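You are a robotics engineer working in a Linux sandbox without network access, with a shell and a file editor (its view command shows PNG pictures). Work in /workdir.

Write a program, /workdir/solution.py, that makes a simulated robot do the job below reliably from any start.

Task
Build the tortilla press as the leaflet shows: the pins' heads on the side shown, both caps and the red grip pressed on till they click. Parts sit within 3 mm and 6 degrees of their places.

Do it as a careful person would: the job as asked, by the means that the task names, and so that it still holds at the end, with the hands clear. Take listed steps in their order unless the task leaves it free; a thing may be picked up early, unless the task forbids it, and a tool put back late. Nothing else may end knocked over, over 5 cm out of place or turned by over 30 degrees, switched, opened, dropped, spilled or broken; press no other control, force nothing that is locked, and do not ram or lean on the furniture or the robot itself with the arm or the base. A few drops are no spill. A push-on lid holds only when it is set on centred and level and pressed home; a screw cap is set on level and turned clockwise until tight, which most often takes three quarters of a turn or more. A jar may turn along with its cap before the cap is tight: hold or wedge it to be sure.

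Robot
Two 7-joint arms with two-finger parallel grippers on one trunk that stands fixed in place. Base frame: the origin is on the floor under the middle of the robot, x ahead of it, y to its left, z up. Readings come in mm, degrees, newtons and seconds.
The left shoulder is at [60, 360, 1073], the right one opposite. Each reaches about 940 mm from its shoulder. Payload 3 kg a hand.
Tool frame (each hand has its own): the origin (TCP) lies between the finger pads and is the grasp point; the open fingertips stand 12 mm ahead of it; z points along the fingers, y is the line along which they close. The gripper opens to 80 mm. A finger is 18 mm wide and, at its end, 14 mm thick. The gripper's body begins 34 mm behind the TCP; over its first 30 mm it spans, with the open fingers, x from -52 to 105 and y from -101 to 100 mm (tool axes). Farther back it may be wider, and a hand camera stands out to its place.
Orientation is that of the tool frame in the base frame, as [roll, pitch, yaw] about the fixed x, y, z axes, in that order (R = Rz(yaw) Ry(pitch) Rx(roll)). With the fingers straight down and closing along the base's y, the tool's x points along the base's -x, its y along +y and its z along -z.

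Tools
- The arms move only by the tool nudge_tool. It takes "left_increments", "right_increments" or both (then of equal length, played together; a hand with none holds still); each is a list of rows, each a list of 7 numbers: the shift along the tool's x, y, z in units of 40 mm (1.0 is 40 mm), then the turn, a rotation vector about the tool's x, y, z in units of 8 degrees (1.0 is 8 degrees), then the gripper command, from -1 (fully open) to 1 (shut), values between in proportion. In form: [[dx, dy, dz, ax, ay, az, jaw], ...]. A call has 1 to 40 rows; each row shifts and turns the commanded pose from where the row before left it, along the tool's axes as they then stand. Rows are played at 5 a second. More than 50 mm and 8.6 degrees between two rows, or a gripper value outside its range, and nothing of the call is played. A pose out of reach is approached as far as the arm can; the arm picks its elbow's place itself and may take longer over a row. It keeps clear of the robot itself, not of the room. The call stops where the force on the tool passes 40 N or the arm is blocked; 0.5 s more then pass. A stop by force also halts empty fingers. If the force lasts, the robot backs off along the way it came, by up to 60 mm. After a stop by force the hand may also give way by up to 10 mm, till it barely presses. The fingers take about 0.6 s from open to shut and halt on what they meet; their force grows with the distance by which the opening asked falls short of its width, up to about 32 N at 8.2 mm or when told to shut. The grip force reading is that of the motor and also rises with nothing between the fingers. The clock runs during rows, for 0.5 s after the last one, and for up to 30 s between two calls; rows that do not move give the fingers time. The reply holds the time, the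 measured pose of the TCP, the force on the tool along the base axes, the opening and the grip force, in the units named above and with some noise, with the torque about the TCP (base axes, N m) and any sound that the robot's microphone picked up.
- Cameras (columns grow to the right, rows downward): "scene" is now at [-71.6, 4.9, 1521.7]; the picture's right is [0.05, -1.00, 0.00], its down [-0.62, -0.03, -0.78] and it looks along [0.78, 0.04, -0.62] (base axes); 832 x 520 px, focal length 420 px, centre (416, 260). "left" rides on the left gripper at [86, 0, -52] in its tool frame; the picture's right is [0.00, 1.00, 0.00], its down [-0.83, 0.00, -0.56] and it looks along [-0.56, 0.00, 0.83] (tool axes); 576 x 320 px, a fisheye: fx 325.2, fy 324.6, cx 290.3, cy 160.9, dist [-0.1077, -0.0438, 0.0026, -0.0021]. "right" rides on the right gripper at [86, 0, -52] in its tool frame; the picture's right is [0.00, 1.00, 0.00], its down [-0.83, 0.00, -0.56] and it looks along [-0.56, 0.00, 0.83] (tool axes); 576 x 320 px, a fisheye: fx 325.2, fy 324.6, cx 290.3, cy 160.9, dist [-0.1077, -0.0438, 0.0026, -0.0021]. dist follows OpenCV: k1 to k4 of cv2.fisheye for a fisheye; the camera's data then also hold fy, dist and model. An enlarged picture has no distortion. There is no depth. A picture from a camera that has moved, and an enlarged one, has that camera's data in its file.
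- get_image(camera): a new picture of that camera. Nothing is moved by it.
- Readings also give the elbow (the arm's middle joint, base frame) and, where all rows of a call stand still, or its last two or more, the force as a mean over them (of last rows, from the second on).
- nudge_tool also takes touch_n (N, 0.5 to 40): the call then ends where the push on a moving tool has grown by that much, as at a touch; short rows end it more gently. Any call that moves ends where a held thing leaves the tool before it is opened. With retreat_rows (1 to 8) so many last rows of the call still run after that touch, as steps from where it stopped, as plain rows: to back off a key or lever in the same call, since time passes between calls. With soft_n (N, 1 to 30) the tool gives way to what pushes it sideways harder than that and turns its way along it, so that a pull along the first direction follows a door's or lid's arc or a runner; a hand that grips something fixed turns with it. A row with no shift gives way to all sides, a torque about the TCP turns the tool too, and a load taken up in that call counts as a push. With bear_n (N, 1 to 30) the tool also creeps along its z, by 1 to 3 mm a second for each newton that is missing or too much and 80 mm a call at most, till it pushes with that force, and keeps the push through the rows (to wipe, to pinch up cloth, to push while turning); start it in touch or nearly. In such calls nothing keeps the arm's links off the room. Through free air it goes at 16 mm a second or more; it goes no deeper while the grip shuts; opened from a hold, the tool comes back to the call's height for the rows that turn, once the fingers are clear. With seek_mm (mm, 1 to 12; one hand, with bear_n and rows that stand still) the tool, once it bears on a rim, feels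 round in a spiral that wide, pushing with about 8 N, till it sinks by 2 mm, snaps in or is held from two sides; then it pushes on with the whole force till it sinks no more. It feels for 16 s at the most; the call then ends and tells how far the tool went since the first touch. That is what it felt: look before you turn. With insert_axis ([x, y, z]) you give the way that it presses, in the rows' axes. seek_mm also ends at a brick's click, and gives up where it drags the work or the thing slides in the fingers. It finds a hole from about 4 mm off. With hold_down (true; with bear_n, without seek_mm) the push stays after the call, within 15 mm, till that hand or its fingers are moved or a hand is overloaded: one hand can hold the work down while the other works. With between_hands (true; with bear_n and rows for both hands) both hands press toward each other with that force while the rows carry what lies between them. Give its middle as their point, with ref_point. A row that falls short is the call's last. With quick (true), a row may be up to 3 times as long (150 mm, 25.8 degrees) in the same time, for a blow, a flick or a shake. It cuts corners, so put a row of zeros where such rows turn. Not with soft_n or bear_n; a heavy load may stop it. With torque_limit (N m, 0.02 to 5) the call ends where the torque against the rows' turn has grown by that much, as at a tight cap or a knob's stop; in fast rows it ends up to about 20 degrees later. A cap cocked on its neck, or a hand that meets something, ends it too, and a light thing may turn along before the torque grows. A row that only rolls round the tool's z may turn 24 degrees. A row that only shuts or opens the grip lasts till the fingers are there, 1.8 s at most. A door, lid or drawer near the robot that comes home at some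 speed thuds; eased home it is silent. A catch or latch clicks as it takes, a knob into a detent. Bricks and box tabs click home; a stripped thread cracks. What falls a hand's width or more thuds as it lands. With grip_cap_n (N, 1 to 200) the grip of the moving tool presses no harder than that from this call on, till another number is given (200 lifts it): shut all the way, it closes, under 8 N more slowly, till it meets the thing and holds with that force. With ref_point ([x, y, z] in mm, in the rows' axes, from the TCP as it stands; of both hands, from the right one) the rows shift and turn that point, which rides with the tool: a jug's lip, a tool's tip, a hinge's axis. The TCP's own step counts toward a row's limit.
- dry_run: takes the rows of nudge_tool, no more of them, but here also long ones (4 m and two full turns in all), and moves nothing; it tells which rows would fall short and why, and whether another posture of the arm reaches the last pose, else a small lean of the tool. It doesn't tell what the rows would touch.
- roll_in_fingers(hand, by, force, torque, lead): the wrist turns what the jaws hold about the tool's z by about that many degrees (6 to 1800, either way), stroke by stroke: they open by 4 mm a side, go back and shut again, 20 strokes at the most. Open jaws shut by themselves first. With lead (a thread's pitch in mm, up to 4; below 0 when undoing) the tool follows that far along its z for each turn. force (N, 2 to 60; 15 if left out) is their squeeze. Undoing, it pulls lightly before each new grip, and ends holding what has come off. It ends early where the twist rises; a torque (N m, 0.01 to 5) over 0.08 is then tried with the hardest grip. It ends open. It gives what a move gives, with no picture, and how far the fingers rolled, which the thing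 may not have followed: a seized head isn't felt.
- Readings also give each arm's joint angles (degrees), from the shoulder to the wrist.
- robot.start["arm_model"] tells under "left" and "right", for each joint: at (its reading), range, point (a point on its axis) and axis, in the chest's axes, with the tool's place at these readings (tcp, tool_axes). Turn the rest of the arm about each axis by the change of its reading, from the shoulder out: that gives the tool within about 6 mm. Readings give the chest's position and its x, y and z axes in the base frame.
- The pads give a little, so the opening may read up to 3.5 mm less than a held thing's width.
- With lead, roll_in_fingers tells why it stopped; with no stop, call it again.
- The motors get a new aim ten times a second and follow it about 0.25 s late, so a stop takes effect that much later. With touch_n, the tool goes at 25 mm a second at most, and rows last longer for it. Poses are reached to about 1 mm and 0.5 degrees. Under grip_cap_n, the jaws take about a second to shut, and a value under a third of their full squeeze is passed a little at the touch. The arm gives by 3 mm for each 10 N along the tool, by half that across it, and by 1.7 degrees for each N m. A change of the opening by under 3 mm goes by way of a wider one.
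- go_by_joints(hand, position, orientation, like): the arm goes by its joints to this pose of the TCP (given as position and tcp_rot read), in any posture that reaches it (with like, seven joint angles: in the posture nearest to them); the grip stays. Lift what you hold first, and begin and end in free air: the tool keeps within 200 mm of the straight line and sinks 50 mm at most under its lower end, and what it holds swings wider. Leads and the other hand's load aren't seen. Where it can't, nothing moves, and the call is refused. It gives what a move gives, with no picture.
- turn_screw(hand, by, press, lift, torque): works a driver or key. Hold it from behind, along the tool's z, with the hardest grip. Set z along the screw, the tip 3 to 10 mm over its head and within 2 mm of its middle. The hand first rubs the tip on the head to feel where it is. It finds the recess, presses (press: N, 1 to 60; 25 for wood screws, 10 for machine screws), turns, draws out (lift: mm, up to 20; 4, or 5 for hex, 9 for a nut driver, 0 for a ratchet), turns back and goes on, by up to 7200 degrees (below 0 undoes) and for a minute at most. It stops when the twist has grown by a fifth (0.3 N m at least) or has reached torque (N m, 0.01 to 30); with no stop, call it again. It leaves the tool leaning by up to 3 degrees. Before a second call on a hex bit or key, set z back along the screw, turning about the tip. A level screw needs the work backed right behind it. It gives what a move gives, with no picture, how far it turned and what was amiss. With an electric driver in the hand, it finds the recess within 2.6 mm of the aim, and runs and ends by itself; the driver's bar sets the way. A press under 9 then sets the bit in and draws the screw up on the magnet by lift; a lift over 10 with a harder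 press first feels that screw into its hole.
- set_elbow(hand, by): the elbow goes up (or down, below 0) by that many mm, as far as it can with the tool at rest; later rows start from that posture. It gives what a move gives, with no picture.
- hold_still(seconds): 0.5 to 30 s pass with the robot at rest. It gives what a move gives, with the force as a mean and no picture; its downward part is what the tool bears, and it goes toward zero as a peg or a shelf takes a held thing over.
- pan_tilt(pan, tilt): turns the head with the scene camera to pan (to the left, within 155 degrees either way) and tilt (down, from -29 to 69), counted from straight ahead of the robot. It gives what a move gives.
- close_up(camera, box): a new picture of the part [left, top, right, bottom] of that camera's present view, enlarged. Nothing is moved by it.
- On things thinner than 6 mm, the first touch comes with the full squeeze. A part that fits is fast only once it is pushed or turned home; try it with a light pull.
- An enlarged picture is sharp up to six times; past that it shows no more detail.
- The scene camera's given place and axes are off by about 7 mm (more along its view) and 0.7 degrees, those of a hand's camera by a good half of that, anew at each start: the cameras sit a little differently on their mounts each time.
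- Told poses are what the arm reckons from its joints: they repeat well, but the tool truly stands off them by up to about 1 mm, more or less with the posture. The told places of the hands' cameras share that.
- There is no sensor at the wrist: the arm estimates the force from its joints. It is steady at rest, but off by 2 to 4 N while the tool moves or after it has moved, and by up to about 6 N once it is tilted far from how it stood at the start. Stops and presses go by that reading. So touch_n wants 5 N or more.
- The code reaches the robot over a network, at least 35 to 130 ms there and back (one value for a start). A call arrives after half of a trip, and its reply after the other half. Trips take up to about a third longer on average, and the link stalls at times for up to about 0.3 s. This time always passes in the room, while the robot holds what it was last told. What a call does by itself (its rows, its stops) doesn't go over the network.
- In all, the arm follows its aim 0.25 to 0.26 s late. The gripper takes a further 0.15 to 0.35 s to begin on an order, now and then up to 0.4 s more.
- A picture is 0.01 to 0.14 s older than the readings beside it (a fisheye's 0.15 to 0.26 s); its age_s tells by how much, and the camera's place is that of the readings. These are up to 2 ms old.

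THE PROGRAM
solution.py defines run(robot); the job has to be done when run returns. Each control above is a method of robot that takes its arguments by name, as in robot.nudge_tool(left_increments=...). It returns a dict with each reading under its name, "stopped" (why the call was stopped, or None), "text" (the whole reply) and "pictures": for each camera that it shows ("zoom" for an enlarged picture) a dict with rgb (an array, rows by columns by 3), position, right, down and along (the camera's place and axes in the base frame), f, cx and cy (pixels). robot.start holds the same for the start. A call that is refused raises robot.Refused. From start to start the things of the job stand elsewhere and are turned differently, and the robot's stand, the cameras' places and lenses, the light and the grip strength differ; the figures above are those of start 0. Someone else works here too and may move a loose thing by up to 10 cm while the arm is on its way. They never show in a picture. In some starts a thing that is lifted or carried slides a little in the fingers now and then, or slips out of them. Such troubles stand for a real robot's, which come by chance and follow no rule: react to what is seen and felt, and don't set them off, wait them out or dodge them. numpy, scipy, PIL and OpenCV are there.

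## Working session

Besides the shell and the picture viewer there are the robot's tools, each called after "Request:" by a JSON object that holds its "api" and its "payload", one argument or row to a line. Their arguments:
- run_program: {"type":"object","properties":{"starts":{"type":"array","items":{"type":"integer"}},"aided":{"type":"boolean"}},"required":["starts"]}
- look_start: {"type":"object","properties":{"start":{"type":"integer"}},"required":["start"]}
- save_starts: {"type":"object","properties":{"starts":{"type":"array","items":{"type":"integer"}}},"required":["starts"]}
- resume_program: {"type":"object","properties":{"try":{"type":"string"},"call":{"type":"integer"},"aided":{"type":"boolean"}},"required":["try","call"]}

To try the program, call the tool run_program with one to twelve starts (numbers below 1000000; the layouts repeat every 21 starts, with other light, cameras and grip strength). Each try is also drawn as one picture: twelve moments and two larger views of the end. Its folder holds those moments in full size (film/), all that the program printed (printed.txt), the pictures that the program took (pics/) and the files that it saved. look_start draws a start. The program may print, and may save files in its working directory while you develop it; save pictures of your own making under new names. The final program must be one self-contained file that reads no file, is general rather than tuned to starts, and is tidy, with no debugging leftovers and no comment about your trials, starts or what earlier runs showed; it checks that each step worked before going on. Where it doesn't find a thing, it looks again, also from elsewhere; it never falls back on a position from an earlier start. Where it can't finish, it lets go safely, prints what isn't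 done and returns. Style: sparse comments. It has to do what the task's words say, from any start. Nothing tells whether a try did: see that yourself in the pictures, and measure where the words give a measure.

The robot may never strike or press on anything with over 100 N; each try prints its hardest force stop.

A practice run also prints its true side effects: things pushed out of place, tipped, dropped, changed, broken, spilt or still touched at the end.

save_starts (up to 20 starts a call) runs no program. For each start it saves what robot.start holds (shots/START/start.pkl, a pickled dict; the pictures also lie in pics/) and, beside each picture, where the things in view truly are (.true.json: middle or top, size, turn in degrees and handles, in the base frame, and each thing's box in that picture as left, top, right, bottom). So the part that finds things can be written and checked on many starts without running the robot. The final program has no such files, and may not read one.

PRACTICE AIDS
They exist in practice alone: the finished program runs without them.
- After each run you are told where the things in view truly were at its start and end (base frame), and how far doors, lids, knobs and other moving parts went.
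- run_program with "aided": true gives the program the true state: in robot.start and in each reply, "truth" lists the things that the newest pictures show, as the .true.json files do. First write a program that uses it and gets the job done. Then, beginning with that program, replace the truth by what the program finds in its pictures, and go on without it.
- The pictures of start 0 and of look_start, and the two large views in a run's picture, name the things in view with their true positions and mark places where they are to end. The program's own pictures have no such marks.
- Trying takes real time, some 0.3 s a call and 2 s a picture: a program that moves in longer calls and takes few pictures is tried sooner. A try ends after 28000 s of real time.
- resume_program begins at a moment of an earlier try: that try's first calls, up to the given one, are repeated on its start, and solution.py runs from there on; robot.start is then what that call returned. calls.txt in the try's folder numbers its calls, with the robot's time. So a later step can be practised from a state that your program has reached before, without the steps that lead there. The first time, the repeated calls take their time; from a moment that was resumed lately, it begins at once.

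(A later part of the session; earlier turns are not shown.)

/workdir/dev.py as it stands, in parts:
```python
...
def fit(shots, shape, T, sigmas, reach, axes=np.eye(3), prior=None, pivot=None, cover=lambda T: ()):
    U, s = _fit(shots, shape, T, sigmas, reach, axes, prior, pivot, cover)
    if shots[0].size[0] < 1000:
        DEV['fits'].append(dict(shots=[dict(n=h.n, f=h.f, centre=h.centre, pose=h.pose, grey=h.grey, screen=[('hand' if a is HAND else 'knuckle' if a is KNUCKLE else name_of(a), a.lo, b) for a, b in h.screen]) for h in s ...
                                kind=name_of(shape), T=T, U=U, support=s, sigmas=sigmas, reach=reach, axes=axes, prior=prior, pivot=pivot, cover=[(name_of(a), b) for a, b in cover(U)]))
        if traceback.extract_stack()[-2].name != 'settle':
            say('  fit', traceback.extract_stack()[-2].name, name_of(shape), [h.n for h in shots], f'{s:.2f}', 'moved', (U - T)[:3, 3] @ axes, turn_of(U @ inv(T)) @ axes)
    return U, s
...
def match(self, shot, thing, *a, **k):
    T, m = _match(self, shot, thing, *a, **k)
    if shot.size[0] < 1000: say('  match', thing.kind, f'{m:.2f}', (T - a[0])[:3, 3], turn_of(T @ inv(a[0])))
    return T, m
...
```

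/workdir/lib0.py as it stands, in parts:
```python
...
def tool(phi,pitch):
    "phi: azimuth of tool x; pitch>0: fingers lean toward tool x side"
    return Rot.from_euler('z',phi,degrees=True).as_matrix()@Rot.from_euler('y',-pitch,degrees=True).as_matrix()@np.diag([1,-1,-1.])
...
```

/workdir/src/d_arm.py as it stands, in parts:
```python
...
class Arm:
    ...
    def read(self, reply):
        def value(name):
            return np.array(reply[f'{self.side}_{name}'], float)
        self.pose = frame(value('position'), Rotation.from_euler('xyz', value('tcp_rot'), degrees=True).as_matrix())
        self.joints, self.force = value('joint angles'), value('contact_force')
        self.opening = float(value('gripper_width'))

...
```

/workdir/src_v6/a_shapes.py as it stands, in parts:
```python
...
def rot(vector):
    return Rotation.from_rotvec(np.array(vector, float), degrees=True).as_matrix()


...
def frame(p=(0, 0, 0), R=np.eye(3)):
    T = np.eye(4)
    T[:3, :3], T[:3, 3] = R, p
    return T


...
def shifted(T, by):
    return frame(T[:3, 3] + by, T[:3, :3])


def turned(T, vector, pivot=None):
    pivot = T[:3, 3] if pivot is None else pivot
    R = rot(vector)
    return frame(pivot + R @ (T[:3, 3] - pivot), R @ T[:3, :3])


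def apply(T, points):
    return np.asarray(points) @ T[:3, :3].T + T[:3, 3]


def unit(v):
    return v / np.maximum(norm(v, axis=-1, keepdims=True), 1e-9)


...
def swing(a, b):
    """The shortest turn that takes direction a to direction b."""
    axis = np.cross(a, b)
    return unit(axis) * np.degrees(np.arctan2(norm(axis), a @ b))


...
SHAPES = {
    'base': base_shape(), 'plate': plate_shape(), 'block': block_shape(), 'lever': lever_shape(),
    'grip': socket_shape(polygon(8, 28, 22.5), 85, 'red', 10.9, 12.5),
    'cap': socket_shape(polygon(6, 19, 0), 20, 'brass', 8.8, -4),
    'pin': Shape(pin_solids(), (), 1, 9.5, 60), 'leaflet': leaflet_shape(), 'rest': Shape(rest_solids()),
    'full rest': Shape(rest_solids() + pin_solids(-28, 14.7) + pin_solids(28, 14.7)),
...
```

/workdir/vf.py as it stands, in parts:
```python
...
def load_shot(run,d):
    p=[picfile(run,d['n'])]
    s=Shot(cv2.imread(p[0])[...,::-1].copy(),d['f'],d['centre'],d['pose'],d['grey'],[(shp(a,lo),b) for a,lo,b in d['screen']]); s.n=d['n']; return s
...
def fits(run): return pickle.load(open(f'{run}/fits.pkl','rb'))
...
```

```bash
cd /workdir && cat src/e_plan.py
```

```text
# ---------------------------------------------------------------- choosing grasps and ways

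# Where a part may be held: the point, the axis that the fingers close along (None: any across a round part),
# the width, and how far ahead of the TCP the point may lie.
DEEP, ANY, TIPS = (2, 3.5, 5, 6.5), (2, 4, 6.5, 9, 11), (6, 7, 8)
SHAFT = 8
HOLDS = {
    'plate': [((7, 0, 30.5), Y, 32, DEEP)],
    'block': [((0, 0, 0), Y, 56, ANY), ((0, 0, 0), X, 40, ANY), ((0, 0, 0), Z, 30, ANY)],
    'lever': [((-5, 0, 0), Y, 32, ANY), ((-35, 0, 0), Y, 32, ANY), ((30, 0, 0), Y, 32, ANY), ((0, 0, 0), Z, 22, ANY)],
    'grip': [((-5, 0, 0), None, 28, DEEP)],
    'cap': [((-3, 0, 0), None, 22, DEEP)],
    'pin': [((-42, 0, 0), None, 22, DEEP), ((4, 0, 0), None, SHAFT, TIPS), ((37, 0, 0), None, SHAFT, TIPS)],
    'rest': [((4, y, 13), X, 40, ANY) for y in (-51, 51)],
}
# In the leaflet's order: where each part belongs on the base, the way that it goes in, and from how far.
SEATS = {
    'plate': (frame((-17.9, 0, 32.6)), -Z, 86),
    'low pin': (level(-109.2, -2.7, 62.6, 90), Y, 84),
    'low cap': (level(-109.2, 43.6, 62.3, -90), -Y, 18),
    'block': (frame((53.8, 0, 67.8)), -Z, 20),
    'lever': (frame((-10.8, 0, 94)), -Z, 34),
    'high pin': (level(105.2, -2.7, 94, 90), Y, 84),
    'high cap': (level(105.2, 43.6, 93.7, -90), -Y, 18),
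    'grip': (frame((-152.3, 0, 94)), X, 35),
}
UNDER = {'block': 'plate', 'grip': 'lever'}
HINGES = {'plate': np.array([-109.2, 0, 62.6]), 'lever': np.array([105.2, 0, 94])}
PRESSED = ('low cap', 'high cap', 'grip')
AIM_OFF = {'lever': -2}
TILTS = (0, 6, -6, 12, -12, 18, -18, 25, 33, 42)
STEEPEST, TIPPING = 36, 31
BERTH, LONG_TURN, INLAND, EASY_REACH = 140, 40, 95, 770
BASE_PLAY = (1.5, 1.5, 0.6, 0.1, 0.1, 0.3)
FLIPS = {'block': [rot(Z * 180), rot(X * 180), rot(Y * 180)], 'lever': [rot(X * 180)]}


def backed(T, distance):
    return T @ frame((0, 0, -distance))


class Grasp:
    def __init__(self, tool, thing, width):
        self.tool, self.width = tool, width
        self.held = inv(tool) @ thing.pose
        self.opening = min(width + (11 if thing.kind == 'pin' else 16), 80)
        self.back = 140 if thing.shape.radius > 100 else 75


class Planner:
    def __init__(self, room):
        self.room, self.caution = room, 2

    def gap(self, points, ignore=()):
        """The least room left between padded points and the counter, the walls and the things."""
        room, p, padding = self.room, points[:, :3], points[:, 3]
        free = np.minimum(np.maximum(p[:, 2] - room.top, room.front - 10 - p[:, 0]), room.front + 495 - p[:, 0])
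        free = np.minimum(free, np.maximum(p[:, 1] - (room.right - 52), room.front - 220 - p[:, 0]))
        for thing in room.known(*ignore):
            T = thing.pose
            near = norm(p - apply(T, thing.shape.centre), axis=1) < thing.shape.radius + 40
            if near.any():
                distance = thing.shape.distance(apply(inv(T), p[near])) - (10 if thing is room.leaflet else 0)
                free[near] = np.minimum(free[near], distance)
        return (free - padding).min()

    def hand_gap(self, tool, opening, load=None, ignore=()):
        points = hand_points(opening)
        if load is not None:
            points = np.vstack([points, np.c_[apply(load.local, load.shape.skin), np.zeros(len(load.shape.skin))]])
        return self.gap(np.c_[apply(tool, points[:, :3]), points[:, 3]], [load, *ignore])

    def link_gap(self, arm, joints):
        """The room that the elbow and the forearm keep from what stands to the right of the counter."""
        balls = arm.links(joints)
        out = balls[:, :2] * [-1, 1] + [self.room.front - 220, 45 - self.room.right]
        return (np.where(out.min(1) > 0, norm(out, axis=1), out.max(1)) - balls[:, 3]).min()

    def postures(self, arm, T):
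        """The postures for a pose that keep the arm clear, the one with the highest elbow first."""
        for inward in (0, 15, 30, 45):
            if (joints := arm.posture(T, inward)) is None:
                return
            if self.link_gap(arm, joints) > (18 if arm.load else 25):
                yield joints

    def reaches(self, arm, *poses):
        """Whether the arm gets to these poses. While a grasp is still to be chosen, some reach is kept in reserve."""
        for T in poses:
            if arm.sign * T[1, 3] < arm.sign * PARKING[-arm.sign][1, 3] + 100:
                return False
            joints = next(self.postures(arm, T), None)
            if joints is None or (joints[3] < 36 + 7 * self.caution and not arm.load):
                return False
        return True

    def fits(self, arm, tool, openings, ignore=()):
        least = -0.5 if arm.load else 0
        return self.reaches(arm, tool) and all(self.hand_gap(tool, o, ignore=ignore) > least for o in openings)

    def leeways(self, arm, postures):
        """How well postures keep from the furniture and from the ends of the joints' ranges, up to a score of 20."""
        return [min(self.link_gap(arm, joints), 4 * arm.spare(joints), 20) for joints in postures]

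    def elbow_swing(self, arm, path, stops, ends):
        """At which stop on a path the arm had best change its posture, and to which; also the leeway that it then has."""
        def free(a, b):
            return all(self.hand_gap(arm.forward(a + s * (b - a))[0], arm.opening, arm.load) > 18 for s in (0.2, 0.5, 0.8))

        ahead = [arm.joints] + arm.track(arm.joints, path)
        before = [20] * (stops[0] + 1) + self.leeways(arm, ahead[stops[0] + 1:])
        awkward = ends and norm(arm.elbow(ahead[-1]) - arm.elbow(ends[0])) > 90
        best, needed = (0, None, min(before)), min(before) + (-1 if awkward else 6)
        for end in ends:
            if needed < 20:
                back = arm.track(end, path[::-1] + [arm.pose])[::-1]
                after = self.leeways(arm, back)
                for stop in stops:
                    leeway = min(before[:stop + 1] + after[stop:])
                    if leeway > needed and abs(back[stop][2]) < 70 and free(ahead[stop], back[stop]):
                        best, needed = (stop, back[stop], leeway), leeway
        return best

    def viewpoint(self, arm, point, distance):
        for tilt, heading in itertools.product((0, 12, 24), (180, 150, 210, 120, 240)):
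            R = pointing(heading, tilt)
            tool = frame(point - R @ apply(MOUNT, Z * distance), R)
            if self.reaches(arm, tool) and self.hand_gap(tool, 80) > 25:
                return tool
        return None

    def grasps(self, thing):
        """Ways to take a thing as it lies, the plainest first; each comes as a list of ever shallower grasps."""
        T, options = thing.pose, []
        liked = {'pin': 12, 'cap': 12}.get(thing.kind, 0)
        for rank, (point, axis, width, rises) in enumerate(HOLDS[thing.kind]):
            if axis is not None:
                closings = [T[:3, :3] @ axis] if abs(T[2, :3] @ axis) < 0.3 else []
            elif abs(T[2, 0]) < 0.5:
                closings = [unit(np.cross(Z, T[:3, 0]))]
            else:
                closings = [T[:3, :3] @ rot(X * a) @ Z for a in np.arange(0, 180, thing.shape.period)]
                point = X * np.sign(T[2, 0]) * (thing.shape.hi[0] - 7)
            leans = spread(24 if width == SHAFT else 8 if axis is None else 0, 4)
            for closing, side, tilt, lean in itertools.product(closings, (1, -1), TILTS, leans):
                heading = np.degrees(np.arctan2(-side * closing[0], side * closing[1]))
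                facing = rot(Z * heading)[:, 0] @ T[:3, 0] > 0
                cost = 10 * rank + abs(tilt - liked) / 3 + abs(lean) + 5 * facing
                options.append((cost, apply(T, point), width, rises, heading, tilt, lean))
        for _, point, width, rises, heading, tilt, lean in sorted(options, key=lambda o: o[0]):
            yield [Grasp(backed(frame(point, pointing(heading, tilt, lean)), rise), thing, width) for rise in rises]

    def grasp(self, arm, thing, usable):
        """The plainest grasp that is free, in reach and good for what comes next."""
        if norm(thing.pose[:3, 3] - arm.hubs[0]) > 950:
            return None
        for depths in self.grasps(thing):
            if usable(depths[-1]) and self.reaches(arm, depths[0].tool, backed(depths[-1].tool, 40)):
                free = (g for g in depths
                        if all(self.hand_gap(backed(g.tool, d), g.opening) > 0 for d in (0, 12, 30, 60)))
                if grasp := next(filter(usable, itertools.islice(free, 2)), None):
                    return grasp
        return None

    def seating(self, arm, thing, held, width, seat, on=None):
        """The pose of the hand when what it holds is home, or None if it can't bring it there."""
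        if width == SHAFT:
            return None
        home, way, distance = SEATS[seat]
        base = self.room.base.pose if on is None else on
        home, way = base @ home, base[:3, :3] @ way
        if thing.shape.period:
            tool = home @ inv(held)
            sideways = np.cross(Z, home[:3, 0])
            away = np.sign(sideways[0]) if thing.kind != 'grip' else 1
            lean = away * np.degrees(np.arctan2(tool[:3, 2] @ sideways, -tool[2, 2]))
            leans = (0, 10, -10) if thing.kind == 'grip' else (8, 16, 24, 32, 0)
            tools = [turned(tool, home[:3, 0] * away * (a - lean), home[:3, 3]) for a in leans]
        else:
            tools = [home @ frame(R=flip) @ inv(held) for flip in [np.eye(3)] + FLIPS.get(thing.kind, [])]
        if thing.kind == 'cap' and (tools[0][:3, 0] @ way > 0 or tools[0][:3, 2] @ way < -0.03):
            return None
        spare = 3 if thing.kind == 'pin' else 0
        for tool in tools:
            if (tool[2, 2] < -0.5 and self.fits(arm, shifted(tool, -way * spare), (width, width + 9), [thing])
                    and self.fits(arm, shifted(tool, -way * distance), (width,), [thing])):
                return tool
        return None

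    def good_for(self, arm, thing, seat):
        """A test whether a grasp lets the hand bring a thing to a seat."""
        answers = {}

        def usable(grasp):
            key = tuple(np.round(grasp.held[:3] * [20, 20, 20, 1]).ravel())
            if key not in answers:
                answers[key] = self.seating(arm, thing, grasp.held, grasp.width, seat) is not None
            return answers[key]
        return usable

    def places(self, thing, near, *arms):
        """Free poses for a thing on the counter; first those near a point, off the edge and in easy reach."""
        room, stance = self.room, stances(thing.kind)[0]

        def cost(spot):
            stretch = max(0, *(norm(spot - arm.hubs[0, :2]) - EASY_REACH for arm in arms))
            return norm(spot - near[:2]) + 3 * max(0, room.front + INLAND - spot[0]) + 8 * stretch

        for x, y in sorted(grid(room.front + np.arange(45, 240, 25), np.arange(-400, 600, 25)), key=cost):
            for yaw in (0, -45, -90, 45, 90, 135, -135, 180):
                T = level(x, y, room.top, yaw) @ stance
                points = apply(T, thing.shape.skin)
                if points[:, 0].min() > room.front + 22 and points[:, 1].min() > room.right + 30 and all(
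                        t.shape.distance(apply(inv(t.pose), points)).min() > 24 for t in room.known(thing)):
                    yield T

    def layings(self, thing, held, width, place):
        """Poses of the hand that leave a thing in a place. One that was standing is let go on an edge, to tip over."""
        def steepest(flips, count):
            return sorted((flat @ frame(R=flip) @ inv(held) for flip in flips), key=lambda T: T[2, 2])[:count]

        flat, period = level(*place[:3, 3], yaw_of(place)), thing.shape.period
        if period:
            tools = steepest(rot(np.outer(np.arange(0, 360, period), X)), 0 if width == SHAFT else 2)
            tools += steepest(rot(np.outer(np.arange(0, 360, 10), X)), 2)
        else:
            tools = steepest([np.eye(3)] + FLIPS.get(thing.kind, []), 2)
        for tool in tools:
            erect = swing(tool[:3, 2], -Z)
            if norm(erect) < STEEPEST + TIPPING:
                tool = turned(tool, unit(erect) * max(0, norm(erect) - STEEPEST), place[:3, 3])
                yield shifted(tool, Z * (self.room.top - apply(tool @ held, thing.shape.points)[:, 2].min()))

    def setting_down(self, arm, thing, held, width, place):
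        return next((T for T in self.layings(thing, held, width, place) if self.reaches(arm, backed(T, 50))
                     and self.fits(arm, shifted(T, Z), (width, width + 9), [thing])), None)

    def dropping(self, arm, place):
        """A pose of the hand that brings what it holds, however that lies, close above a place; or None."""
        points = np.vstack([hand_points(arm.width)[:, :3], apply(arm.load.local, arm.load.shape.skin)])
        for heading in (180, 90, 270, 0):
            R = pointing(heading)
            tool = frame([*(place[:3, 3] - R @ arm.load.local[:3, 3])[:2], self.room.top + 2 - (points @ R[2]).min()], R)
            if self.reaches(arm, tool, backed(tool, 50)) and self.hand_gap(tool, min(80, arm.width + 12), arm.load) > 0:
                return tool
        return None

    def relay(self, giver, taker, thing, usable):
        """A grasp for one hand, and a place to leave the thing in, from where a hand gets a usable grasp."""
        home, lying = thing.pose, stances(thing.kind)[0]
        first = self.grasp(giver, thing, lambda g: list(self.layings(thing, g.held, g.width, lying)))
        thing.pose = lying
        hopeful = first and any(usable(depths[-1]) for depths in self.grasps(thing))
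        thing.pose = home
        if not hopeful:
            return None
        middle = np.array([self.room.front + INLAND, 250 * giver.sign if giver is taker else 0])
        places = (place for place in itertools.islice(self.places(thing, middle, giver, taker), 400)
                  if self.setting_down(giver, thing, first.held, first.width, place) is not None)
        return next((place for place in itertools.islice(places, 90)
                     if self.holds_at(thing, place, lambda: self.grasp(taker, thing, usable))), None)

    def holds_at(self, thing, place, test):
        """Whether a test would hold with the thing in another place, also if it ended up a little off."""
        home = thing.local
        for off in (self.caution, -self.caution):
            thing.pose = shifted(turned(place, Z * off), (X + Y) * off)
            if not (passed := test()):
                break
        thing.local = home
        return passed

    def tugs(self, arms, thing, fetchable):
        """Ways to draw a part along to where it can be fetched: the hand, its pose on top of the part, and the shift."""
        room, home = self.room, thing.pose
        skin, middle = apply(home, thing.shape.skin), apply(home, thing.shape.centre)

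        def clearance(shift):
            return min([t.shape.distance(apply(inv(t.pose), skin[skin[:, 2] > middle[2] - 4] + shift)).min()
                        for t in room.known(thing)] + [(skin + shift)[:, 0].min() - room.front])

        shifts = [rot(Z * a) @ X * distance for a in range(0, 360, 30) for distance in (20, 40, 70, 110)]
        shifts = [v for v in shifts if abs(room.floor_at(*(middle + v)[:2]) - room.floor_at(*middle[:2])) < 1
                  and all(clearance(v * share) > min(clearance(0), 8) - 1 for share in (0.1, 0.25, 0.5, 0.75, 1))]
        for shift in sorted(shifts, key=lambda v: norm(v) / 6 - min(clearance(v), 60))[:12]:
            worth = self.holds_at(thing, shifted(home, shift), fetchable)
            for ahead, arm, heading in itertools.product((0, 5, 10) if worth else (), arms, (180, 135, 225, 90, 270)):
                tool = frame([*(middle + ahead * unit(shift))[:2], skin[:, 2].max() + 12], pointing(heading))
                if all(self.fits(arm, shifted(tool, v), [0], [thing]) for v in (Z * 70, 0, shift / 2, shift)):
                    yield arm, inv(home) @ tool, shift

    def within_reach(self, arm, T):
        inward = unit((arm.hubs[0] - T[:3, 3]) * [1, 1, 0])
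        return next((U for U in (shifted(T, inward * d) for d in range(0, 160, 20))
                     if arm.posture(U) is not None), T)

    def way(self, arm, goal, stride, then):
        """A path to a goal from where the hand can go on to another pose: in two parts, with a posture between them.

        The way to a pose that is near is straight; any other goes up, across and down, as low as is safe.
        A part is carried over the counter rather than along its edge.
        """
        start, opening, room = arm.pose, max(arm.opening, arm.asked), self.room
        beyond, ends = arm.leg(goal, then, 25), list(self.postures(arm, then))

        def gaps(path):
            return (self.hand_gap(T, opening, arm.load) for T in thinned(np.array(path), 24))

        def raised(T, height, back, aside):
            back = np.clip(T[0, 3] - room.front - (INLAND if arm.load else -100), 0, back)
            return self.within_reach(arm, shifted(T, [-back, -arm.sign * aside, max(0, room.top + height - T[2, 3])]))

        def inland(T):
            return self.within_reach(arm, shifted(T, X * max(0, room.front + INLAND - T[0, 3]))) if arm.load else T

        def leg(a, b, step):
            return arm.leg(a, b, min(stride, step)) if apart(a, b)[0] > 1 else []

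        at_ends = min(gaps([start, goal]))
        if np.all(np.array(apart(start, goal)) < (130, 20)):
            path = arm.leg(start, goal, min(stride, 12))
            if all(g > min(at_ends - 1, 8) for g in gaps(arm.leg(start, goal, 6))) \
                    and min(self.leeways(arm, arm.track(arm.joints, path + beyond))) > 0:
                return [], None, path
        for aside, height, back in itertools.product((0, 120), (60, 90, 125, 160, 200, 250), (0, 90)):
            high = [raised(T, height, back, aside) for T in (start, goal)]
            a, b = map(inland, high)
            across = leg(high[0], a, stride) + arm.leg(a, b, stride, ends[0] if ends else None) + leg(b, high[1], stride)
            least = min(14, min(gaps(high)) - 1) if height > 160 else 14
            if all(g > least for g in gaps(across)):
                up, down = leg(start, high[0], 16), leg(high[1], goal, 16)
                if all(g > min(at_ends, 6 if aside else 0) - 1 for g in gaps([start] + up + down)):
                    path = up + across + down
                    stop, joints, leeway = self.elbow_swing(arm, path + beyond, range(len(up), len(up + across) + 1), ends)
                    if leeway > 4:
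                        return path[:stop], joints, path[stop:]
        raise Setback(f'there is no free way for the {arm.side} hand')

    def slide_gap(self, path):
        """The least room that the base keeps from loose things on its way along these poses."""
        room, least = self.room, np.inf
        slab = room.base.shape.solids[0]
        rim = thinned(slab.edges[:, 0], 16)
        for thing in room.known(room.base):
            for T in path:
                if thing.carrier is None and norm(T[:3, 3] - apply(thing.pose, thing.shape.centre)) < thing.shape.radius + 190:
                    least = min(least, slab.distance(apply(inv(T) @ thing.pose, thing.shape.skin)).min(),
                                thing.shape.distance(apply(inv(thing.pose) @ T, rim)).min())
        return least

    def slides(self, yaw, wanted_y):
        """Free ways to slide the base to the front of the counter and turn it to a yaw, the best first.

        A long turn is a stroke of its own, made on the spot where there is most room for it.
        """
        start = self.room.base.pose
        (x, y, z), now = start[:3, 3], yaw_of(start)
        front, by = self.room.front + BERTH, wrap(yaw - now + 90) - 90
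        margin = min(8, self.slide_gap([start]) - 2)

        def line(*stops):
            return [level(*(a[:2] + (b[:2] - a[:2]) * s), z, a[2] + (b[2] - a[2]) * s)
                    for a, b in zip(np.array(stops), np.array(stops)[1:])
                    for s in np.linspace(0, 1, int(max(norm(b[:2] - a[:2]) / 5, abs(b[2] - a[2]) / 2)) + 2)[1:]]

        def tightness(hub):
            gap = self.slide_gap([level(*hub, z, now + a) for a in np.linspace(0, by, 25)])
            return abs(hub[1] - y) / 50 - min(gap, 20) - 0.8 * hub[0]

        if abs(by) > LONG_TURN:
            hubs = sorted(grid(front + np.array([5, -3]), y + spread(100, 5)), key=tightness)[:8]
            routes = [[(*hub, now + np.sign(by) * LONG_TURN), (*hub, now + by)] for hub in hubs[:3] if norm(hub - (x, y)) < 15]
            routes += [[*via, (*hub, now)] for hub in hubs for via in ([], [(hub[0], y, now)])]
        else:
            ends = sorted(wanted_y + spread(130, 10), key=lambda v: abs(v - wanted_y - 1))
            routes = ([*via, (front, end, now + by)] for end in ends if self.slide_gap([level(front, end, z, yaw)]) > 12
                      for via in ([], [(front, y, now + by)], [(x, end, now + by)]))
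        paths = (line((x, y, now), *route) for route in routes)
        return (path for path in paths if self.slide_gap(path[::3]) > margin)

    def base_holds(self, path):
        """Holds on a pair of posts, each with the opening to ask for and the part of a path that it is good for."""
        base = self.room.base
        turns = np.cumsum(wrap(np.diff([yaw_of(T) for T in [base.pose] + path])))
        pairs = sorted([(-109.2, 0, 64), (105.2, 0, 82)], key=lambda p: apply(base.pose, p)[0])
        pairs += [(40, 0, 97)] * (sum(t.kind == 'pin' and t.carrier is base for t in self.room.things) == 2)
        if abs(turns[-1]) > LONG_TURN:
            # A plain grip slips in a long turn. Set aslant, the fingers take the tall posts like a spanner.
            for heading in (180, 0):
                yield frame((105.2, 0, 82), pointing(heading - 51.5 * np.sign(turns[-1]))), 53, path
        for tilt, point, heading in itertools.product((0, 18), pairs, (180, 0)):
            yield frame(point, pointing(heading, tilt)), 0, path[:(abs(turns) <= LONG_TURN).sum()]

    def drag(self, arms, whole):
        """The hand, hold and opening that take the base farthest along a path, and that part of the path."""
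        base, best = self.room.base, (None, None, None, [])
        riders = [base] + [t for t in self.room.things if t.carrier is base]
        arms = sorted(arms, key=lambda a: norm(a.hubs[0] - whole[len(whole) // 2][:3, 3]))
        for (hold, opening, path), arm in itertools.product(self.base_holds(whole), arms):
            tool = base.pose @ hold
            if len(path) > len(best[3]) and self.fits(arm, tool, [80, 68 if opening else 80]) \
                    and self.fits(arm, backed(tool, 75), [80]):
                count, roll = 0, arm.posture(tool)[6]
                for index in [*range(4, len(path) - 1, 5), len(path) - 1]:
                    tool = path[index] @ hold
                    if not self.fits(arm, tool, [80], riders) or not self.reaches(arm, backed(tool, 50)):
                        break
                    roll, before = arm.posture(tool)[6], roll
                    if abs(roll - before) > 90:
                        break
                    count = index + 1
                if count > len(best[3]):
                    best = arm, hold, opening, path[:count]
        return best
```

```bash
cd /workdir && cat vf.py; cat lg.sh; ls runs | sed 's/_.*//' | uniq -c | tail -8; ./lg.sh 032_start45 110 240 200 | grep -v "nudge" | head -80
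```

```text
import sys,pickle,glob
exec(''.join(open(f).read() for f in sorted(glob.glob('/workdir/src/[a-h]_*.py'))))
np.set_printoptions(precision=2, suppress=True, linewidth=200)
def shp(n,lo=None): return HAND if n=='hand' else KNUCKLE if n=='knuckle' else finger_shape(2*(-lo[1]-27)) if n=='fingers' else SHAPES[n]
def load_shot(run,d):
    p=[picfile(run,d['n'])]
    s=Shot(cv2.imread(p[0])[...,::-1].copy(),d['f'],d['centre'],d['pose'],d['grey'],[(shp(a,lo),b) for a,lo,b in d['screen']]); s.n=d['n']; return s
def picfile(run,n):
    calls=[int(l.split()[0]) for l in open(run+'/calls.txt') if 'close_up' in l]; files=sorted(glob.glob(run+'/pics/*_zoom.png'),key=lambda f:int(f.split('/')[-1].split('_')[0]))
    return dict(zip(calls[::-1],files[::-1]))[n]
def draw(im,shot,shape,T,cover,col=None):
    p,n,w=shot.edges(shape,T,cover,500)
    if len(p):
        for q,a in zip(shot.project(apply(T,p)),w): cv2.circle(im,tuple(np.round(q*8).astype(int)),7,col or ((0,255,0) if a==1 else (0,160,255)),-1,cv2.LINE_AA,3)
def sheet(ims,name='pics/a.png',cols=3,h=520):
    ims=[cv2.resize(i,(int(i.shape[1]*h/i.shape[0]),h),interpolation=cv2.INTER_AREA) for i in ims]
    rows=[np.hstack(ims[k:k+cols]) for k in range(0,len(ims),cols)]; W=max(r.shape[1] for r in rows)
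    cv2.imwrite(name,np.vstack([np.pad(r,((0,0),(0,W-r.shape[1]),(0,0))) for r in rows])[...,::-1])
def fits(run): return pickle.load(open(f'{run}/fits.pkl','rb'))
if __name__=='__main__':
    run=glob.glob(f'runs/{sys.argv[1]}*')[0]; F=fits(run); ims=[]
    for n in map(int,sys.argv[2:]):
        best={}
        for f in F:
            for d in f['shots']:
                if d['n']==n and (f['kind'] not in best or f['support']>best[f['kind']][0]['support']): best[f['kind']]=f,d
        im=None
        for k,(f,d) in best.items():
            s=load_shot(run,d); im=s.rgb.copy() if im is None else im
            if k!='fingers': draw(im,s,SHAPES[k],f['U'],[(shp(a),b) for a,b in f['cover']])
        if im is None: im=cv2.imread(picfile(run,n))[...,::-1].copy()
        cv2.putText(im,str(n),(5,25),0,.8,(255,255,0),2); ims.append(im)
    sheet(ims,cols=3 if len(ims)!=4 else 2,h=520 if len(ims)>2 else 700)
#!/bin/bash
# usage: lg.sh run from to [width]
awk -v a=$2 -v b=$3 '{ if (match($0,/^\[[0-9]+/)) n=substr($0,2,RLENGTH-1)+0; if (n>=a && n<=b) print }' runs/$1*/printed.txt | grep -v "^Setback\|^\.\.\.\." | sed -e 's/(right hand)//; s/(left hand)//; s/the force on the tool changed by as much as was asked.*/TOUCH/; s/the force on the tool changed by as mu/TOUCH/; s/  */ /g; s/{.touch_n.: \([0-9]*\)}/t\1/' | cut -c1-${4:-170}
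      1 026
      1 027
      1 028
     12 029
      1 030
      6 031
     12 032
      1 033
[118 221s] holds pin w 20.6 [41.9 0.1 -5.6] joints [ 14.2 54.3 -12.6 54.5 -1.7 68.8 73.9]
[118 221s] slide_in right low pin -2.5 -7
[120 237s] sight right low pin
[121 237s] fit refit base [121] 0.95 moved [-0.6 -0.9 0.6] [-0. 0. -0.2]
[122 237s] fit sight base [122] 0.83 moved [-0.8 0.6 -0. ] [-0. 0. -0.1]
[123 237s] fit best_fit pin [123, 121, 122] 0.54 moved [-0.7 -0.1 3.9] [ 0.2 -2.1 0.1]
[123 237s] fit best_fit pin [123, 121, 122] 0.73 moved [0.7 0.5 0.2] [-0.7 -1.3 0.5]
[123 237s] fit best_fit pin [123, 121, 122] 0.63 moved [-0.1 0. 0.3] [-1.2 0.6 -0.5]
[123 237s] fit best_fit pin [123, 121, 122] 0.73 moved [0.2 0. 0.2] [ 0.2 -0.8 0.1]
[123 237s] fit best_fit pin [123, 121, 122] 0.72 moved [ 0.8 0.1 -1.7] [0.3 0.9 0.3]
[123 237s] fit best_fit pin [123, 121, 122] 0.71 moved [-0.1 -0.1 2.3] [ 0.5 -2.7 0.2]
[123 237s] fit best_fit pin [123, 121, 122] 0.70 moved [-0.3 0.2 -2.6] [-1. 2.2 0.3]
[123 237s] fit best_fit pin [123, 121, 122] 0.72 moved [-1.3 -0.6 1.2] [ 0.7 1.8 -0.7]
[123 237s] in base [-89.8 -7.1 -11.8] r[-24.4 17.6 -4.6] err [ 2.8 1.2 -2.9] yaw 9 tilt 97 | base err [-0.3 -0. 2.4] yaw 0 tilt 0
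[126 242s] sight right low pin
[127 242s] fit refit base [127] 0.81 moved [-0.2 -0. -0.4] [-0. 0.1 -0. ]
[128 242s] fit sight base [128] 0.84 moved [-0.8 0.4 -0. ] [ 0.1 -0. -0.2]
[129 242s] fit best_fit pin [129, 127, 128] 0.52 moved [ 0.1 0.3 -0.9] [-0.6 -0.7 -0.1]
[129 242s] fit best_fit pin [129, 127, 128] 0.52 moved [ 0.1 0.3 -0.9] [-0.6 -0.7 -0.1]
[129 242s] fit best_fit pin [129, 127, 128] 0.58 moved [ 1. 0.2 -2.2] [-0. 0.9 -0.2]
[129 242s] fit best_fit pin [129, 127, 128] 0.56 moved [0.2 0.1 0.2] [-0.1 -0.8 -0.2]
[129 242s] fit best_fit pin [129, 127, 128] 0.57 moved [ 0. 0.2 -1.4] [-0.6 0.1 -0.2]
[129 242s] fit best_fit pin [129, 127, 128] 0.64 moved [-0.6 0.2 1.3] [-0.5 0.5 0.5]
[129 242s] fit best_fit pin [129, 127, 128] 0.60 moved [-1. 0.2 -1.2] [-0.9 2. 0.3]
[129 242s] fit best_fit pin [129, 127, 128] 0.62 moved [-0.6 0.1 3.5] [-0.4 -1.5 0.4]
[129 242s] in base [-85.2 -0. 2.3] r[-34.2 -3.5 0.4] err [ 1.6 2. -0. ] yaw -18 tilt 81 | base err [-0.4 0. 2.1] yaw 0 tilt 0
[131 245s] sight right low pin
[132 245s] fit refit base [132] 0.82 moved [ 0. -0.2 0. ] [-0. -0. 0.]
[133 245s] fit sight base [133] 0.84 moved [-1. 0.4 -0. ] [ 0.1 -0. -0.1]
[134 245s] fit best_fit pin [134, 132, 133] 0.58 moved [-1. -0.3 0.6] [1.8 1.4 0.2]
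[134 245s] fit best_fit pin [134, 132, 133] 0.70 moved [-0.2 -0.1 1.1] [-0.1 0.8 -0.1]
[134 245s] fit best_fit pin [134, 132, 133] 0.60 moved [ 0.2 -0. -0.3] [ 0.6 0.5 -0.3]
[134 245s] fit best_fit pin [134, 132, 133] 0.69 moved [-0.1 -0. -0.1] [-0. 0.3 -0. ]
[134 245s] fit best_fit pin [134, 132, 133] 0.67 moved [-0.3 0.1 -1.4] [-0.3 2.5 0.1]
[134 245s] fit best_fit pin [134, 132, 133] 0.68 moved [-0.5 -0.2 1.1] [-0.2 -1.6 -0.2]
[134 245s] fit best_fit pin [134, 132, 133] 0.65 moved [-0.3 0.6 0.1] [-0.9 0.5 0.6]
[134 245s] fit best_fit pin [134, 132, 133] 0.64 moved [ 0.5 -0.1 0.1] [ 0.4 -0.9 -0. ]
[134 245s] in base [-87.9 -3.3 -5.5] r[-34. 2.9 -0.6] err [ 5.9 -3. -5.7] yaw -15 tilt 85 | base err [-0.4 -0.1 2.1] yaw 0 tilt 0
[135 248s] sight right low pin
[136 248s] fit refit base [136] 0.79 moved [0.2 0.1 0.1] [-0. -0.1 -0. ]
[137 248s] fit sight base [137] 0.85 moved [-0.8 0.6 -0. ] [ 0. -0.1 -0.1]
[138 248s] fit best_fit pin [138, 136, 137] 0.63 moved [ 0.2 -0.1 -1.1] [ 0.1 1. -0.2]
[138 248s] fit best_fit pin [138, 136, 137] 0.59 moved [ 1.5 -0.2 0.3] [ 0.6 -1. -0. ]
[138 248s] fit best_fit pin [138, 136, 137] 0.58 moved [ 1.6 0.1 -3.3] [-0.6 2. -0.4]
[138 248s] fit best_fit pin [138, 136, 137] 0.63 moved [ 0.4 -0. -0.5] [ 0.1 0.2 -0.1]
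[138 248s] fit best_fit pin [138, 136, 137] 0.65 moved [-0.3 0.1 -0.9] [-0.5 2. 0.2]
[138 248s] fit best_fit pin [138, 136, 137] 0.63 moved [ 0.9 -0. -0.7] [1.3 0.6 0.2]
[138 248s] fit best_fit pin [138, 136, 137] 0.61 moved [ 0.2 0.4 -1.5] [-0.8 2.5 0.5]
[138 248s] fit best_fit pin [138, 136, 137] 0.64 moved [0.3 0. 1.6] [ 0.9 -2.4 0.1]
[138 248s] in base [-84. 1. 1.] r[-33.9 -1.2 0.4] err [ 4.7 -1.8 -4.2] yaw -18 tilt 82 | base err [-0.2 -0. 2.2] yaw 0 tilt 0
[142 255s] sight right low pin
[143 255s] fit refit base [143] 0.56 moved [-1.7 -0.4 -0.3] [-0. 0.1 0. ]
[144 255s] fit sight base [144] 0.81 moved [-3.5 -0.4 -0.1] [0.1 0.4 0.7]
[145 255s] fit best_fit pin [145, 143, 144] 0.72 moved [-0.8 -0.1 -0.6] [-0.3 1.6 -0.1]
[145 255s] fit best_fit pin [145, 143, 144] 0.69 moved [ 0.3 -0.1 1. ] [-0.1 -0.5 0. ]
[145 255s] fit best_fit pin [145, 143, 144] 0.60 moved [-0.2 0.1 1.5] [-0.2 -0.3 -0.4]
[145 255s] fit best_fit pin [145, 143, 144] 0.72 moved [-0.1 -0. -0. ] [-0. 0.2 -0. ]
[145 255s] fit best_fit pin [145, 143, 144] 0.73 moved [ 0.2 0. -2.2] [-0.2 3.2 -0. ]
[145 255s] fit best_fit pin [145, 143, 144] 0.65 moved [ 0.3 0.1 -2.1] [0.5 2.3 0.1]
[145 255s] fit best_fit pin [145, 143, 144] 0.66 moved [ 1.2 0.1 -4. ] [-0.5 4.6 0.2]
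[145 255s] fit best_fit pin [145, 143, 144] 0.65 moved [ 0.2 0. -0.1] [ 0.4 -0.6 0.1]
[145 255s] in base [-92.2 -1.3 0.2] r[-34.4 -1.6 0.3] err [ 4.5 -3.4 -5. ] yaw -18 tilt 82 | base err [-0.8 -2.3 1.9] yaw 1 tilt 0
[148 259s] sight right low pin
[149 259s] fit refit base [149] 0.58 moved [0.1 0.4 0.3] [-0. -0. -0.1]
[150 259s] fit sight base [150] 0.81 moved [-3.1 -0.1 -0.1] [0.1 0.4 0.7]
[151 259s] fit best_fit pin [151, 149, 150] 0.75 moved [ 0.5 -0. -0.3] [-0.2 0.1 0. ]
[151 259s] fit best_fit pin [151, 149, 150] 0.75 moved [ 1.8 -0. -0.2] [-0.2 0.1 0. ]
[151 259s] fit best_fit pin [151, 149, 150] 0.57 moved [ 0.9 0. -1.5] [-1. 2.2 -0. ]
[151 259s] fit best_fit pin [151, 149, 150] 0.75 moved [-0. -0. -0.] [-0.3 -0. -0. ]
[151 259s] fit best_fit pin [151, 149, 150] 0.73 moved [ 0.4 0. -2.1] [-0.3 2.8 0. ]
[151 259s] fit best_fit pin [151, 149, 150] 0.75 moved [-0.2 -0. 2.2] [-0. -3. -0.]
[151 259s] fit best_fit pin [151, 149, 150] 0.69 moved [ 0.6 0.2 -3.1] [-0.6 4.5 0.2]
[151 259s] fit best_fit pin [151, 149, 150] 0.68 moved [ 0.3 0.1 -0.8] [0.2 0.1 0.2]
[151 259s] in base [-83.8 0.4 0.1] r[-34.6 0.1 -0.1] err [ 4.7 -3.4 -4.9] yaw -16 tilt 83 | base err [-0.7 -1.9 2.2] yaw 1 tilt 0
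[154 265s] sight right low pin
[155 265s] fit refit base [155] 0.57 moved [-0. 0.3 -0.1] [-0. 0. -0.2]
[156 265s] fit sight base [156] 0.80 moved [-2.8 -0.2 -0. ] [0.1 0.3 0.5]
[157 265s] fit best_fit pin [157, 155, 156] 0.75 moved [-0.1 -0.1 -0.5] [ 0.3 0.7 -0.1]
[157 265s] fit best_fit pin [157, 155, 156] 0.68 moved [ 0.7 -0.1 -0.1] [0.3 1.1 0.1]
[157 265s] fit best_fit pin [157, 155, 156] 0.62 moved [ 1.2 0. -0.6] [ 1.3 0.7 -0.2]
```

```bash
cd /workdir && cat > ph.py <<'EOF'
# collect in-hand sightings from recorded runs
import re,sys,glob,pickle
sys.argv=sys.argv[:]
exec(open('vf.py').read().split("if __name__")[0])
def cases(run,kinds=('pin',)):
    F=fits(run); out=[]
    lines=open(run+'/printed.txt').read().split('\n')
    errs={}
    seat=None
    for l in lines:
        m=re.match(r'\[(\d+) \d+s\] sight (\w+) (.*)',l)
        if m: seat=m.group(3)
        m=re.match(r'\[(\d+) \d+s\]\s+in base \[(.*?)\] r\[(.*?)\] err \[(.*?)\] yaw (\S+) tilt (\S+) \| base err \[(.*?)\]',l)
        if m: errs[int(m.group(1))]=(seat,np.array(m.group(4).split(),float),float(m.group(6)),np.array(m.group(7).split(),float))
    groups={}
    for f in F:
        if f['kind'] in kinds and f['pivot'] is not None and f['sigmas'][0]==2 and f['sigmas'][1]==0.4:
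            groups.setdefault(max(d['n'] for d in f['shots']),[]).append(f)
    for n,G in groups.items():
        if n in errs:
            k=3 if len(G)>3 and G[0]['kind'] in('pin','cap','grip') else len(G)
            if len(G) in (7,8): last=G[-5:]; ch=max(last,key=lambda f:f['support']+0.05*(f is last[0]))
            else: ch=max(G,key=lambda f:f['support']+0.1*(f is G[0]))
            shape=SHAPES[ch['kind']]
            out.append(dict(run=run,n=n,seat=errs[n][0],first=G[0],old=ch['U'],support=ch['support'],true=apply(ch['U'],shape.centre)-errs[n][1],tilt=errs[n][2],berr=errs[n][3]))
    return out
if __name__=='__main__':
    for run in sorted(glob.glob('runs/029*')+glob.glob('runs/031*')+glob.glob('runs/032*')):
        try: C=cases(run)
        except Exception as e: print(run,e); continue
        print(run[5:],' '.join(f"{c['n']}:{c['support']:.2f}/{norm(apply(c['old'],SHAPES['pin'].centre)-c['true']):.1f}" for c in C))
EOF
python3 ph.py
```

```text
029_start42 143:0.85/1.0 267:0.87/0.8 272:0.85/0.7
029_start44 115:0.83/0.6 119:0.87/1.1 263:0.80/1.3
029_start46 80:0.84/1.4 85:0.83/1.8 220:0.81/1.2
029_start47 65:0.75/2.7 70:0.80/1.6 171:0.83/0.4
029_start48 123:0.84/1.2 129:0.82/1.3 324:0.77/1.4 328:0.75/1.5
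029_start50 131:0.89/1.3 257:0.63/3.8 260:0.64/3.3 266:0.63/3.4 272:0.62/2.7
029_start51 117:0.78/0.7 121:0.79/1.2 252:0.71/1.7 255:0.71/1.1
029_start52 85:0.92/1.0 90:0.90/1.5 222:0.72/0.5
029_start54 64:0.88/0.6 67:0.88/1.1 255:0.71/1.0 260:0.62/0.9 263:0.68/0.7
029_start55 89:0.82/0.3
029_start56 143:0.84/1.1 269:0.69/0.7 272:0.74/0.8
029_start57 73:0.86/1.2 76:0.85/1.3 234:0.72/1.2 238:0.71/1.3
031_start42 
031_start44 
031_start48 
031_start50 
031_start51 
031_start52 
032_start45 123:0.73/4.2 129:0.64/2.6 134:0.69/8.7 138:0.63/6.6 145:0.72/7.5 151:0.75/7.6 157:0.75/7.1 163:0.76/7.1 171:0.75/7.7 181:0.72/6.3 186:0.74/6.7 196:0.73/7.0 205:0.78/5.3 211:0.75/5.8 223:0.76/6.0 263:0.77/1.0 425:0.63/1.8
032_start55 82:0.85/0.7 294:0.72/0.6 297:0.73/0.7
032_start58 77:0.87/0.4 80:0.85/0.5 268:0.65/1.0 271:0.62/1.6
032_start60 133:0.83/0.7 268:0.86/0.9
032_start61 91:0.66/0.7 95:0.77/2.8 98:0.79/2.0 251:0.72/1.6
032_start63 103:0.81/0.2 220:0.66/1.0
032_start64 66:0.90/1.2 261:0.76/0.9
032_start65 82:0.83/1.6 87:0.77/1.1 222:0.66/1.2
032_start66 110:0.77/4.4 116:0.80/2.9 237:0.81/1.1 240:0.78/1.5
032_start67 81:0.74/0.3 84:0.74/0.9 87:0.76/1.6 295:0.81/0.6 300:0.93/1.1
032_start68 63:0.75/1.3 167:0.70/0.8 170:0.81/2.0
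032_start69 229:0.81/0.8 235:0.82/1.2 356:0.77/1.4 360:0.78/1.0
```

```bash
cd /workdir && cat > ph2.py <<'EOF'
exec(open('ph.py').read().split("if __name__=='__main__'")[0])
run='runs/032_start45'
C=cases(run); shape=SHAPES['pin']
for c in [C[0],C[2],C[5],C[9]]:
    f=c['first']; shots=[load_shot(run,d) for d in f['shots']]; cov=[(shp(a),b) for a,b in f['cover']]; cover=lambda T:cov
    axes,mid=f['axes'],f['pivot']; tool=frame(mid,axes)
    print('n',c['n'],'prior local',(inv(tool)@f['T'])[:3,3],(inv(tool)@f['T'])[:3,0],'old',(inv(tool)@c['old'])[:3,3],(inv(tool)@c['old'])[:3,0],'true centre',apply(inv(tool),c['true']),'tilt',c['tilt'])
    L=inv(tool)@c['old']
    L=turned(L,swing(L[:3,0],unit(L[:3,0]*[1,0,1])),np.zeros(3)); L=shifted(L,-Y*L[1,3])
    res=[]
    for a in range(-16,17,4):
      for r in (0,20,40):
        T=tool@turned(L@frame(R=rot(X*r)),Y*a,Z*5)
        U,s=fit(shots,shape,T,(2,0.4,1.5,1.5,1,0.4),2,axes,pivot=mid,cover=cover)
        res.append((s,a,r,norm(apply(U,shape.centre)-c['true']),(inv(tool)@U)[:3,3],(inv(tool)@U)[:3,0],[round(fit([h],shape,U,(.01,)*6,0.1,cover=cover)[1],2) for h in shots]))
    for r in sorted(res,key=lambda r:-r[0])[:7]: print('   %.2f a %d r %d err %.1f'%r[:4],*r[4:])
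EOF
python3 ph2.py
```

```text
n 123 prior local [41.9   0.12 -5.6 ] [ 0.98  0.   -0.21] old [44.03  0.63  5.35] [0.99 0.01 0.11] true centre [41.7  -0.74  1.86] tilt 97.0
   0.74 a 16 r 0 err 1.5 [41.55 -0.07  0.6 ] [ 1.   -0.   -0.09] [np.float64(0.86), np.float64(0.61), np.float64(0.85)]
   0.73 a 12 r 0 err 1.4 [41.59 -0.07  0.69] [ 1.   -0.   -0.08] [np.float64(0.86), np.float64(0.62), np.float64(0.8)]
   0.73 a 8 r 0 err 1.3 [41.64 -0.05  0.85] [ 1.   -0.   -0.08] [np.float64(0.86), np.float64(0.61), np.float64(0.74)]
   0.71 a 0 r 0 err 4.4 [44.03  0.66  5.53] [0.99 0.01 0.11] [np.float64(0.71), np.float64(0.76), np.float64(0.34)]
   0.70 a -4 r 0 err 5.1 [44.59  0.69  6.1 ] [0.99 0.02 0.15] [np.float64(0.75), np.float64(0.75), np.float64(0.29)]
   0.70 a 4 r 0 err 3.1 [43.6   0.47  4.22] [1.   0.01 0.07] [np.float64(0.7), np.float64(0.76), np.float64(0.31)]
   0.69 a -8 r 0 err 6.6 [43.71  0.9   8.11] [0.98 0.02 0.2 ] [np.float64(0.72), np.float64(0.73), np.float64(0.22)]
n 134 prior local [43.41  1.15  3.06] [1.   0.02 0.05] old [38.94  1.07  9.69] [0.99 0.02 0.1 ] true centre [41.95 -0.87  1.83] tilt 85.0
   0.85 a 8 r 0 err 1.4 [41.61 -0.06  0.85] [ 1.   -0.   -0.08] [np.float64(0.93), np.float64(0.77), np.float64(0.9)]
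   0.85 a 4 r 0 err 1.4 [41.61 -0.06  0.9 ] [ 1.   -0.   -0.08] [np.float64(0.94), np.float64(0.77), np.float64(0.9)]
   0.84 a 12 r 0 err 1.6 [41.34 -0.06  0.87] [ 1.   -0.   -0.08] [np.float64(0.93), np.float64(0.75), np.float64(0.88)]
   0.72 a 16 r 0 err 4.0 [38.44 -0.04  2.13] [ 0.99 -0.   -0.12] [np.float64(0.78), np.float64(0.63), np.float64(0.85)]
   0.70 a 16 r 20 err 3.3 [39.09 -0.05  1.85] [ 0.99 -0.   -0.11] [np.float64(0.75), np.float64(0.61), np.float64(0.84)]
   0.70 a 12 r 20 err 1.9 [40.67 -0.04  1.44] [ 1.  -0.  -0.1] [np.float64(0.76), np.float64(0.63), np.float64(0.86)]
   0.70 a 8 r 40 err 2.1 [40.56 -0.06  1.06] [ 1.   -0.   -0.08] [np.float64(0.77), np.float64(0.61), np.float64(0.87)]
n 151 prior local [38.51  0.87  7.41] [1.   0.02 0.05] old [39.    0.84  7.15] [1.   0.02 0.04] true centre [42.29 -0.53  0.61] tilt 83.0
   0.84 a 4 r 0 err 1.6 [41.25 -0.13 -0.21] [ 0.99 -0.   -0.1 ] [np.float64(0.96), np.float64(0.77), np.float64(0.79)]
   0.82 a 8 r 0 err 1.8 [41.12 -0.13 -0.24] [ 0.99 -0.   -0.11] [np.float64(0.96), np.float64(0.77), np.float64(0.78)]
   0.81 a 12 r 0 err 3.5 [39.22 -0.12  0.16] [ 0.99 -0.   -0.12] [np.float64(0.92), np.float64(0.7), np.float64(0.83)]
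   0.74 a 0 r 0 err 7.6 [38.98  0.84  7.11] [1.   0.02 0.04] [np.float64(0.81), np.float64(0.77), np.float64(0.41)]
   0.72 a -4 r 0 err 7.7 [39.15  0.88  7.33] [1.   0.02 0.05] [np.float64(0.78), np.float64(0.77), np.float64(0.41)]
   0.70 a 8 r 20 err 3.5 [39.18 -0.1   0.36] [ 0.99 -0.   -0.12] [np.float64(0.78), np.float64(0.62), np.float64(0.83)]
   0.70 a 12 r 20 err 3.5 [39.14 -0.1   0.41] [ 0.99 -0.   -0.13] [np.float64(0.78), np.float64(0.59), np.float64(0.82)]
n 181 prior local [39.59  0.72  5.84] [1.   0.01 0.02] old [39.49  0.73  5.65] [1.   0.01 0.01] true centre [41.63 -0.23 -0.01] tilt 83.0
   0.84 a 4 r 0 err 1.3 [41.34 -0.2  -1.13] [ 0.99 -0.   -0.12] [np.float64(0.95), np.float64(0.73), np.float64(0.92)]
   0.83 a 8 r 0 err 1.3 [41.2  -0.2  -1.13] [ 0.99 -0.   -0.12] [np.float64(0.95), np.float64(0.74), np.float64(0.9)]
   0.81 a 12 r 0 err 2.3 [39.83 -0.18 -0.75] [ 0.99 -0.01 -0.13] [np.float64(0.95), np.float64(0.68), np.float64(0.88)]
   0.72 a 4 r 40 err 1.3 [41.3  -0.21 -1.13] [ 0.99 -0.01 -0.12] [np.float64(0.8), np.float64(0.64), np.float64(0.91)]
   0.71 a -4 r 0 err 6.6 [39.26  0.78  5.94] [1.   0.01 0.03] [np.float64(0.76), np.float64(0.81), np.float64(0.0)]
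   0.71 a 0 r 0 err 5.9 [39.67  0.71  5.38] [1.   0.01 0.01] [np.float64(0.79), np.float64(0.8), np.float64(0.02)]
   0.70 a 4 r 20 err 1.3 [41.19 -0.2  -1.14] [ 0.99 -0.   -0.11] [np.float64(0.77), np.float64(0.62), np.float64(0.92)]
```

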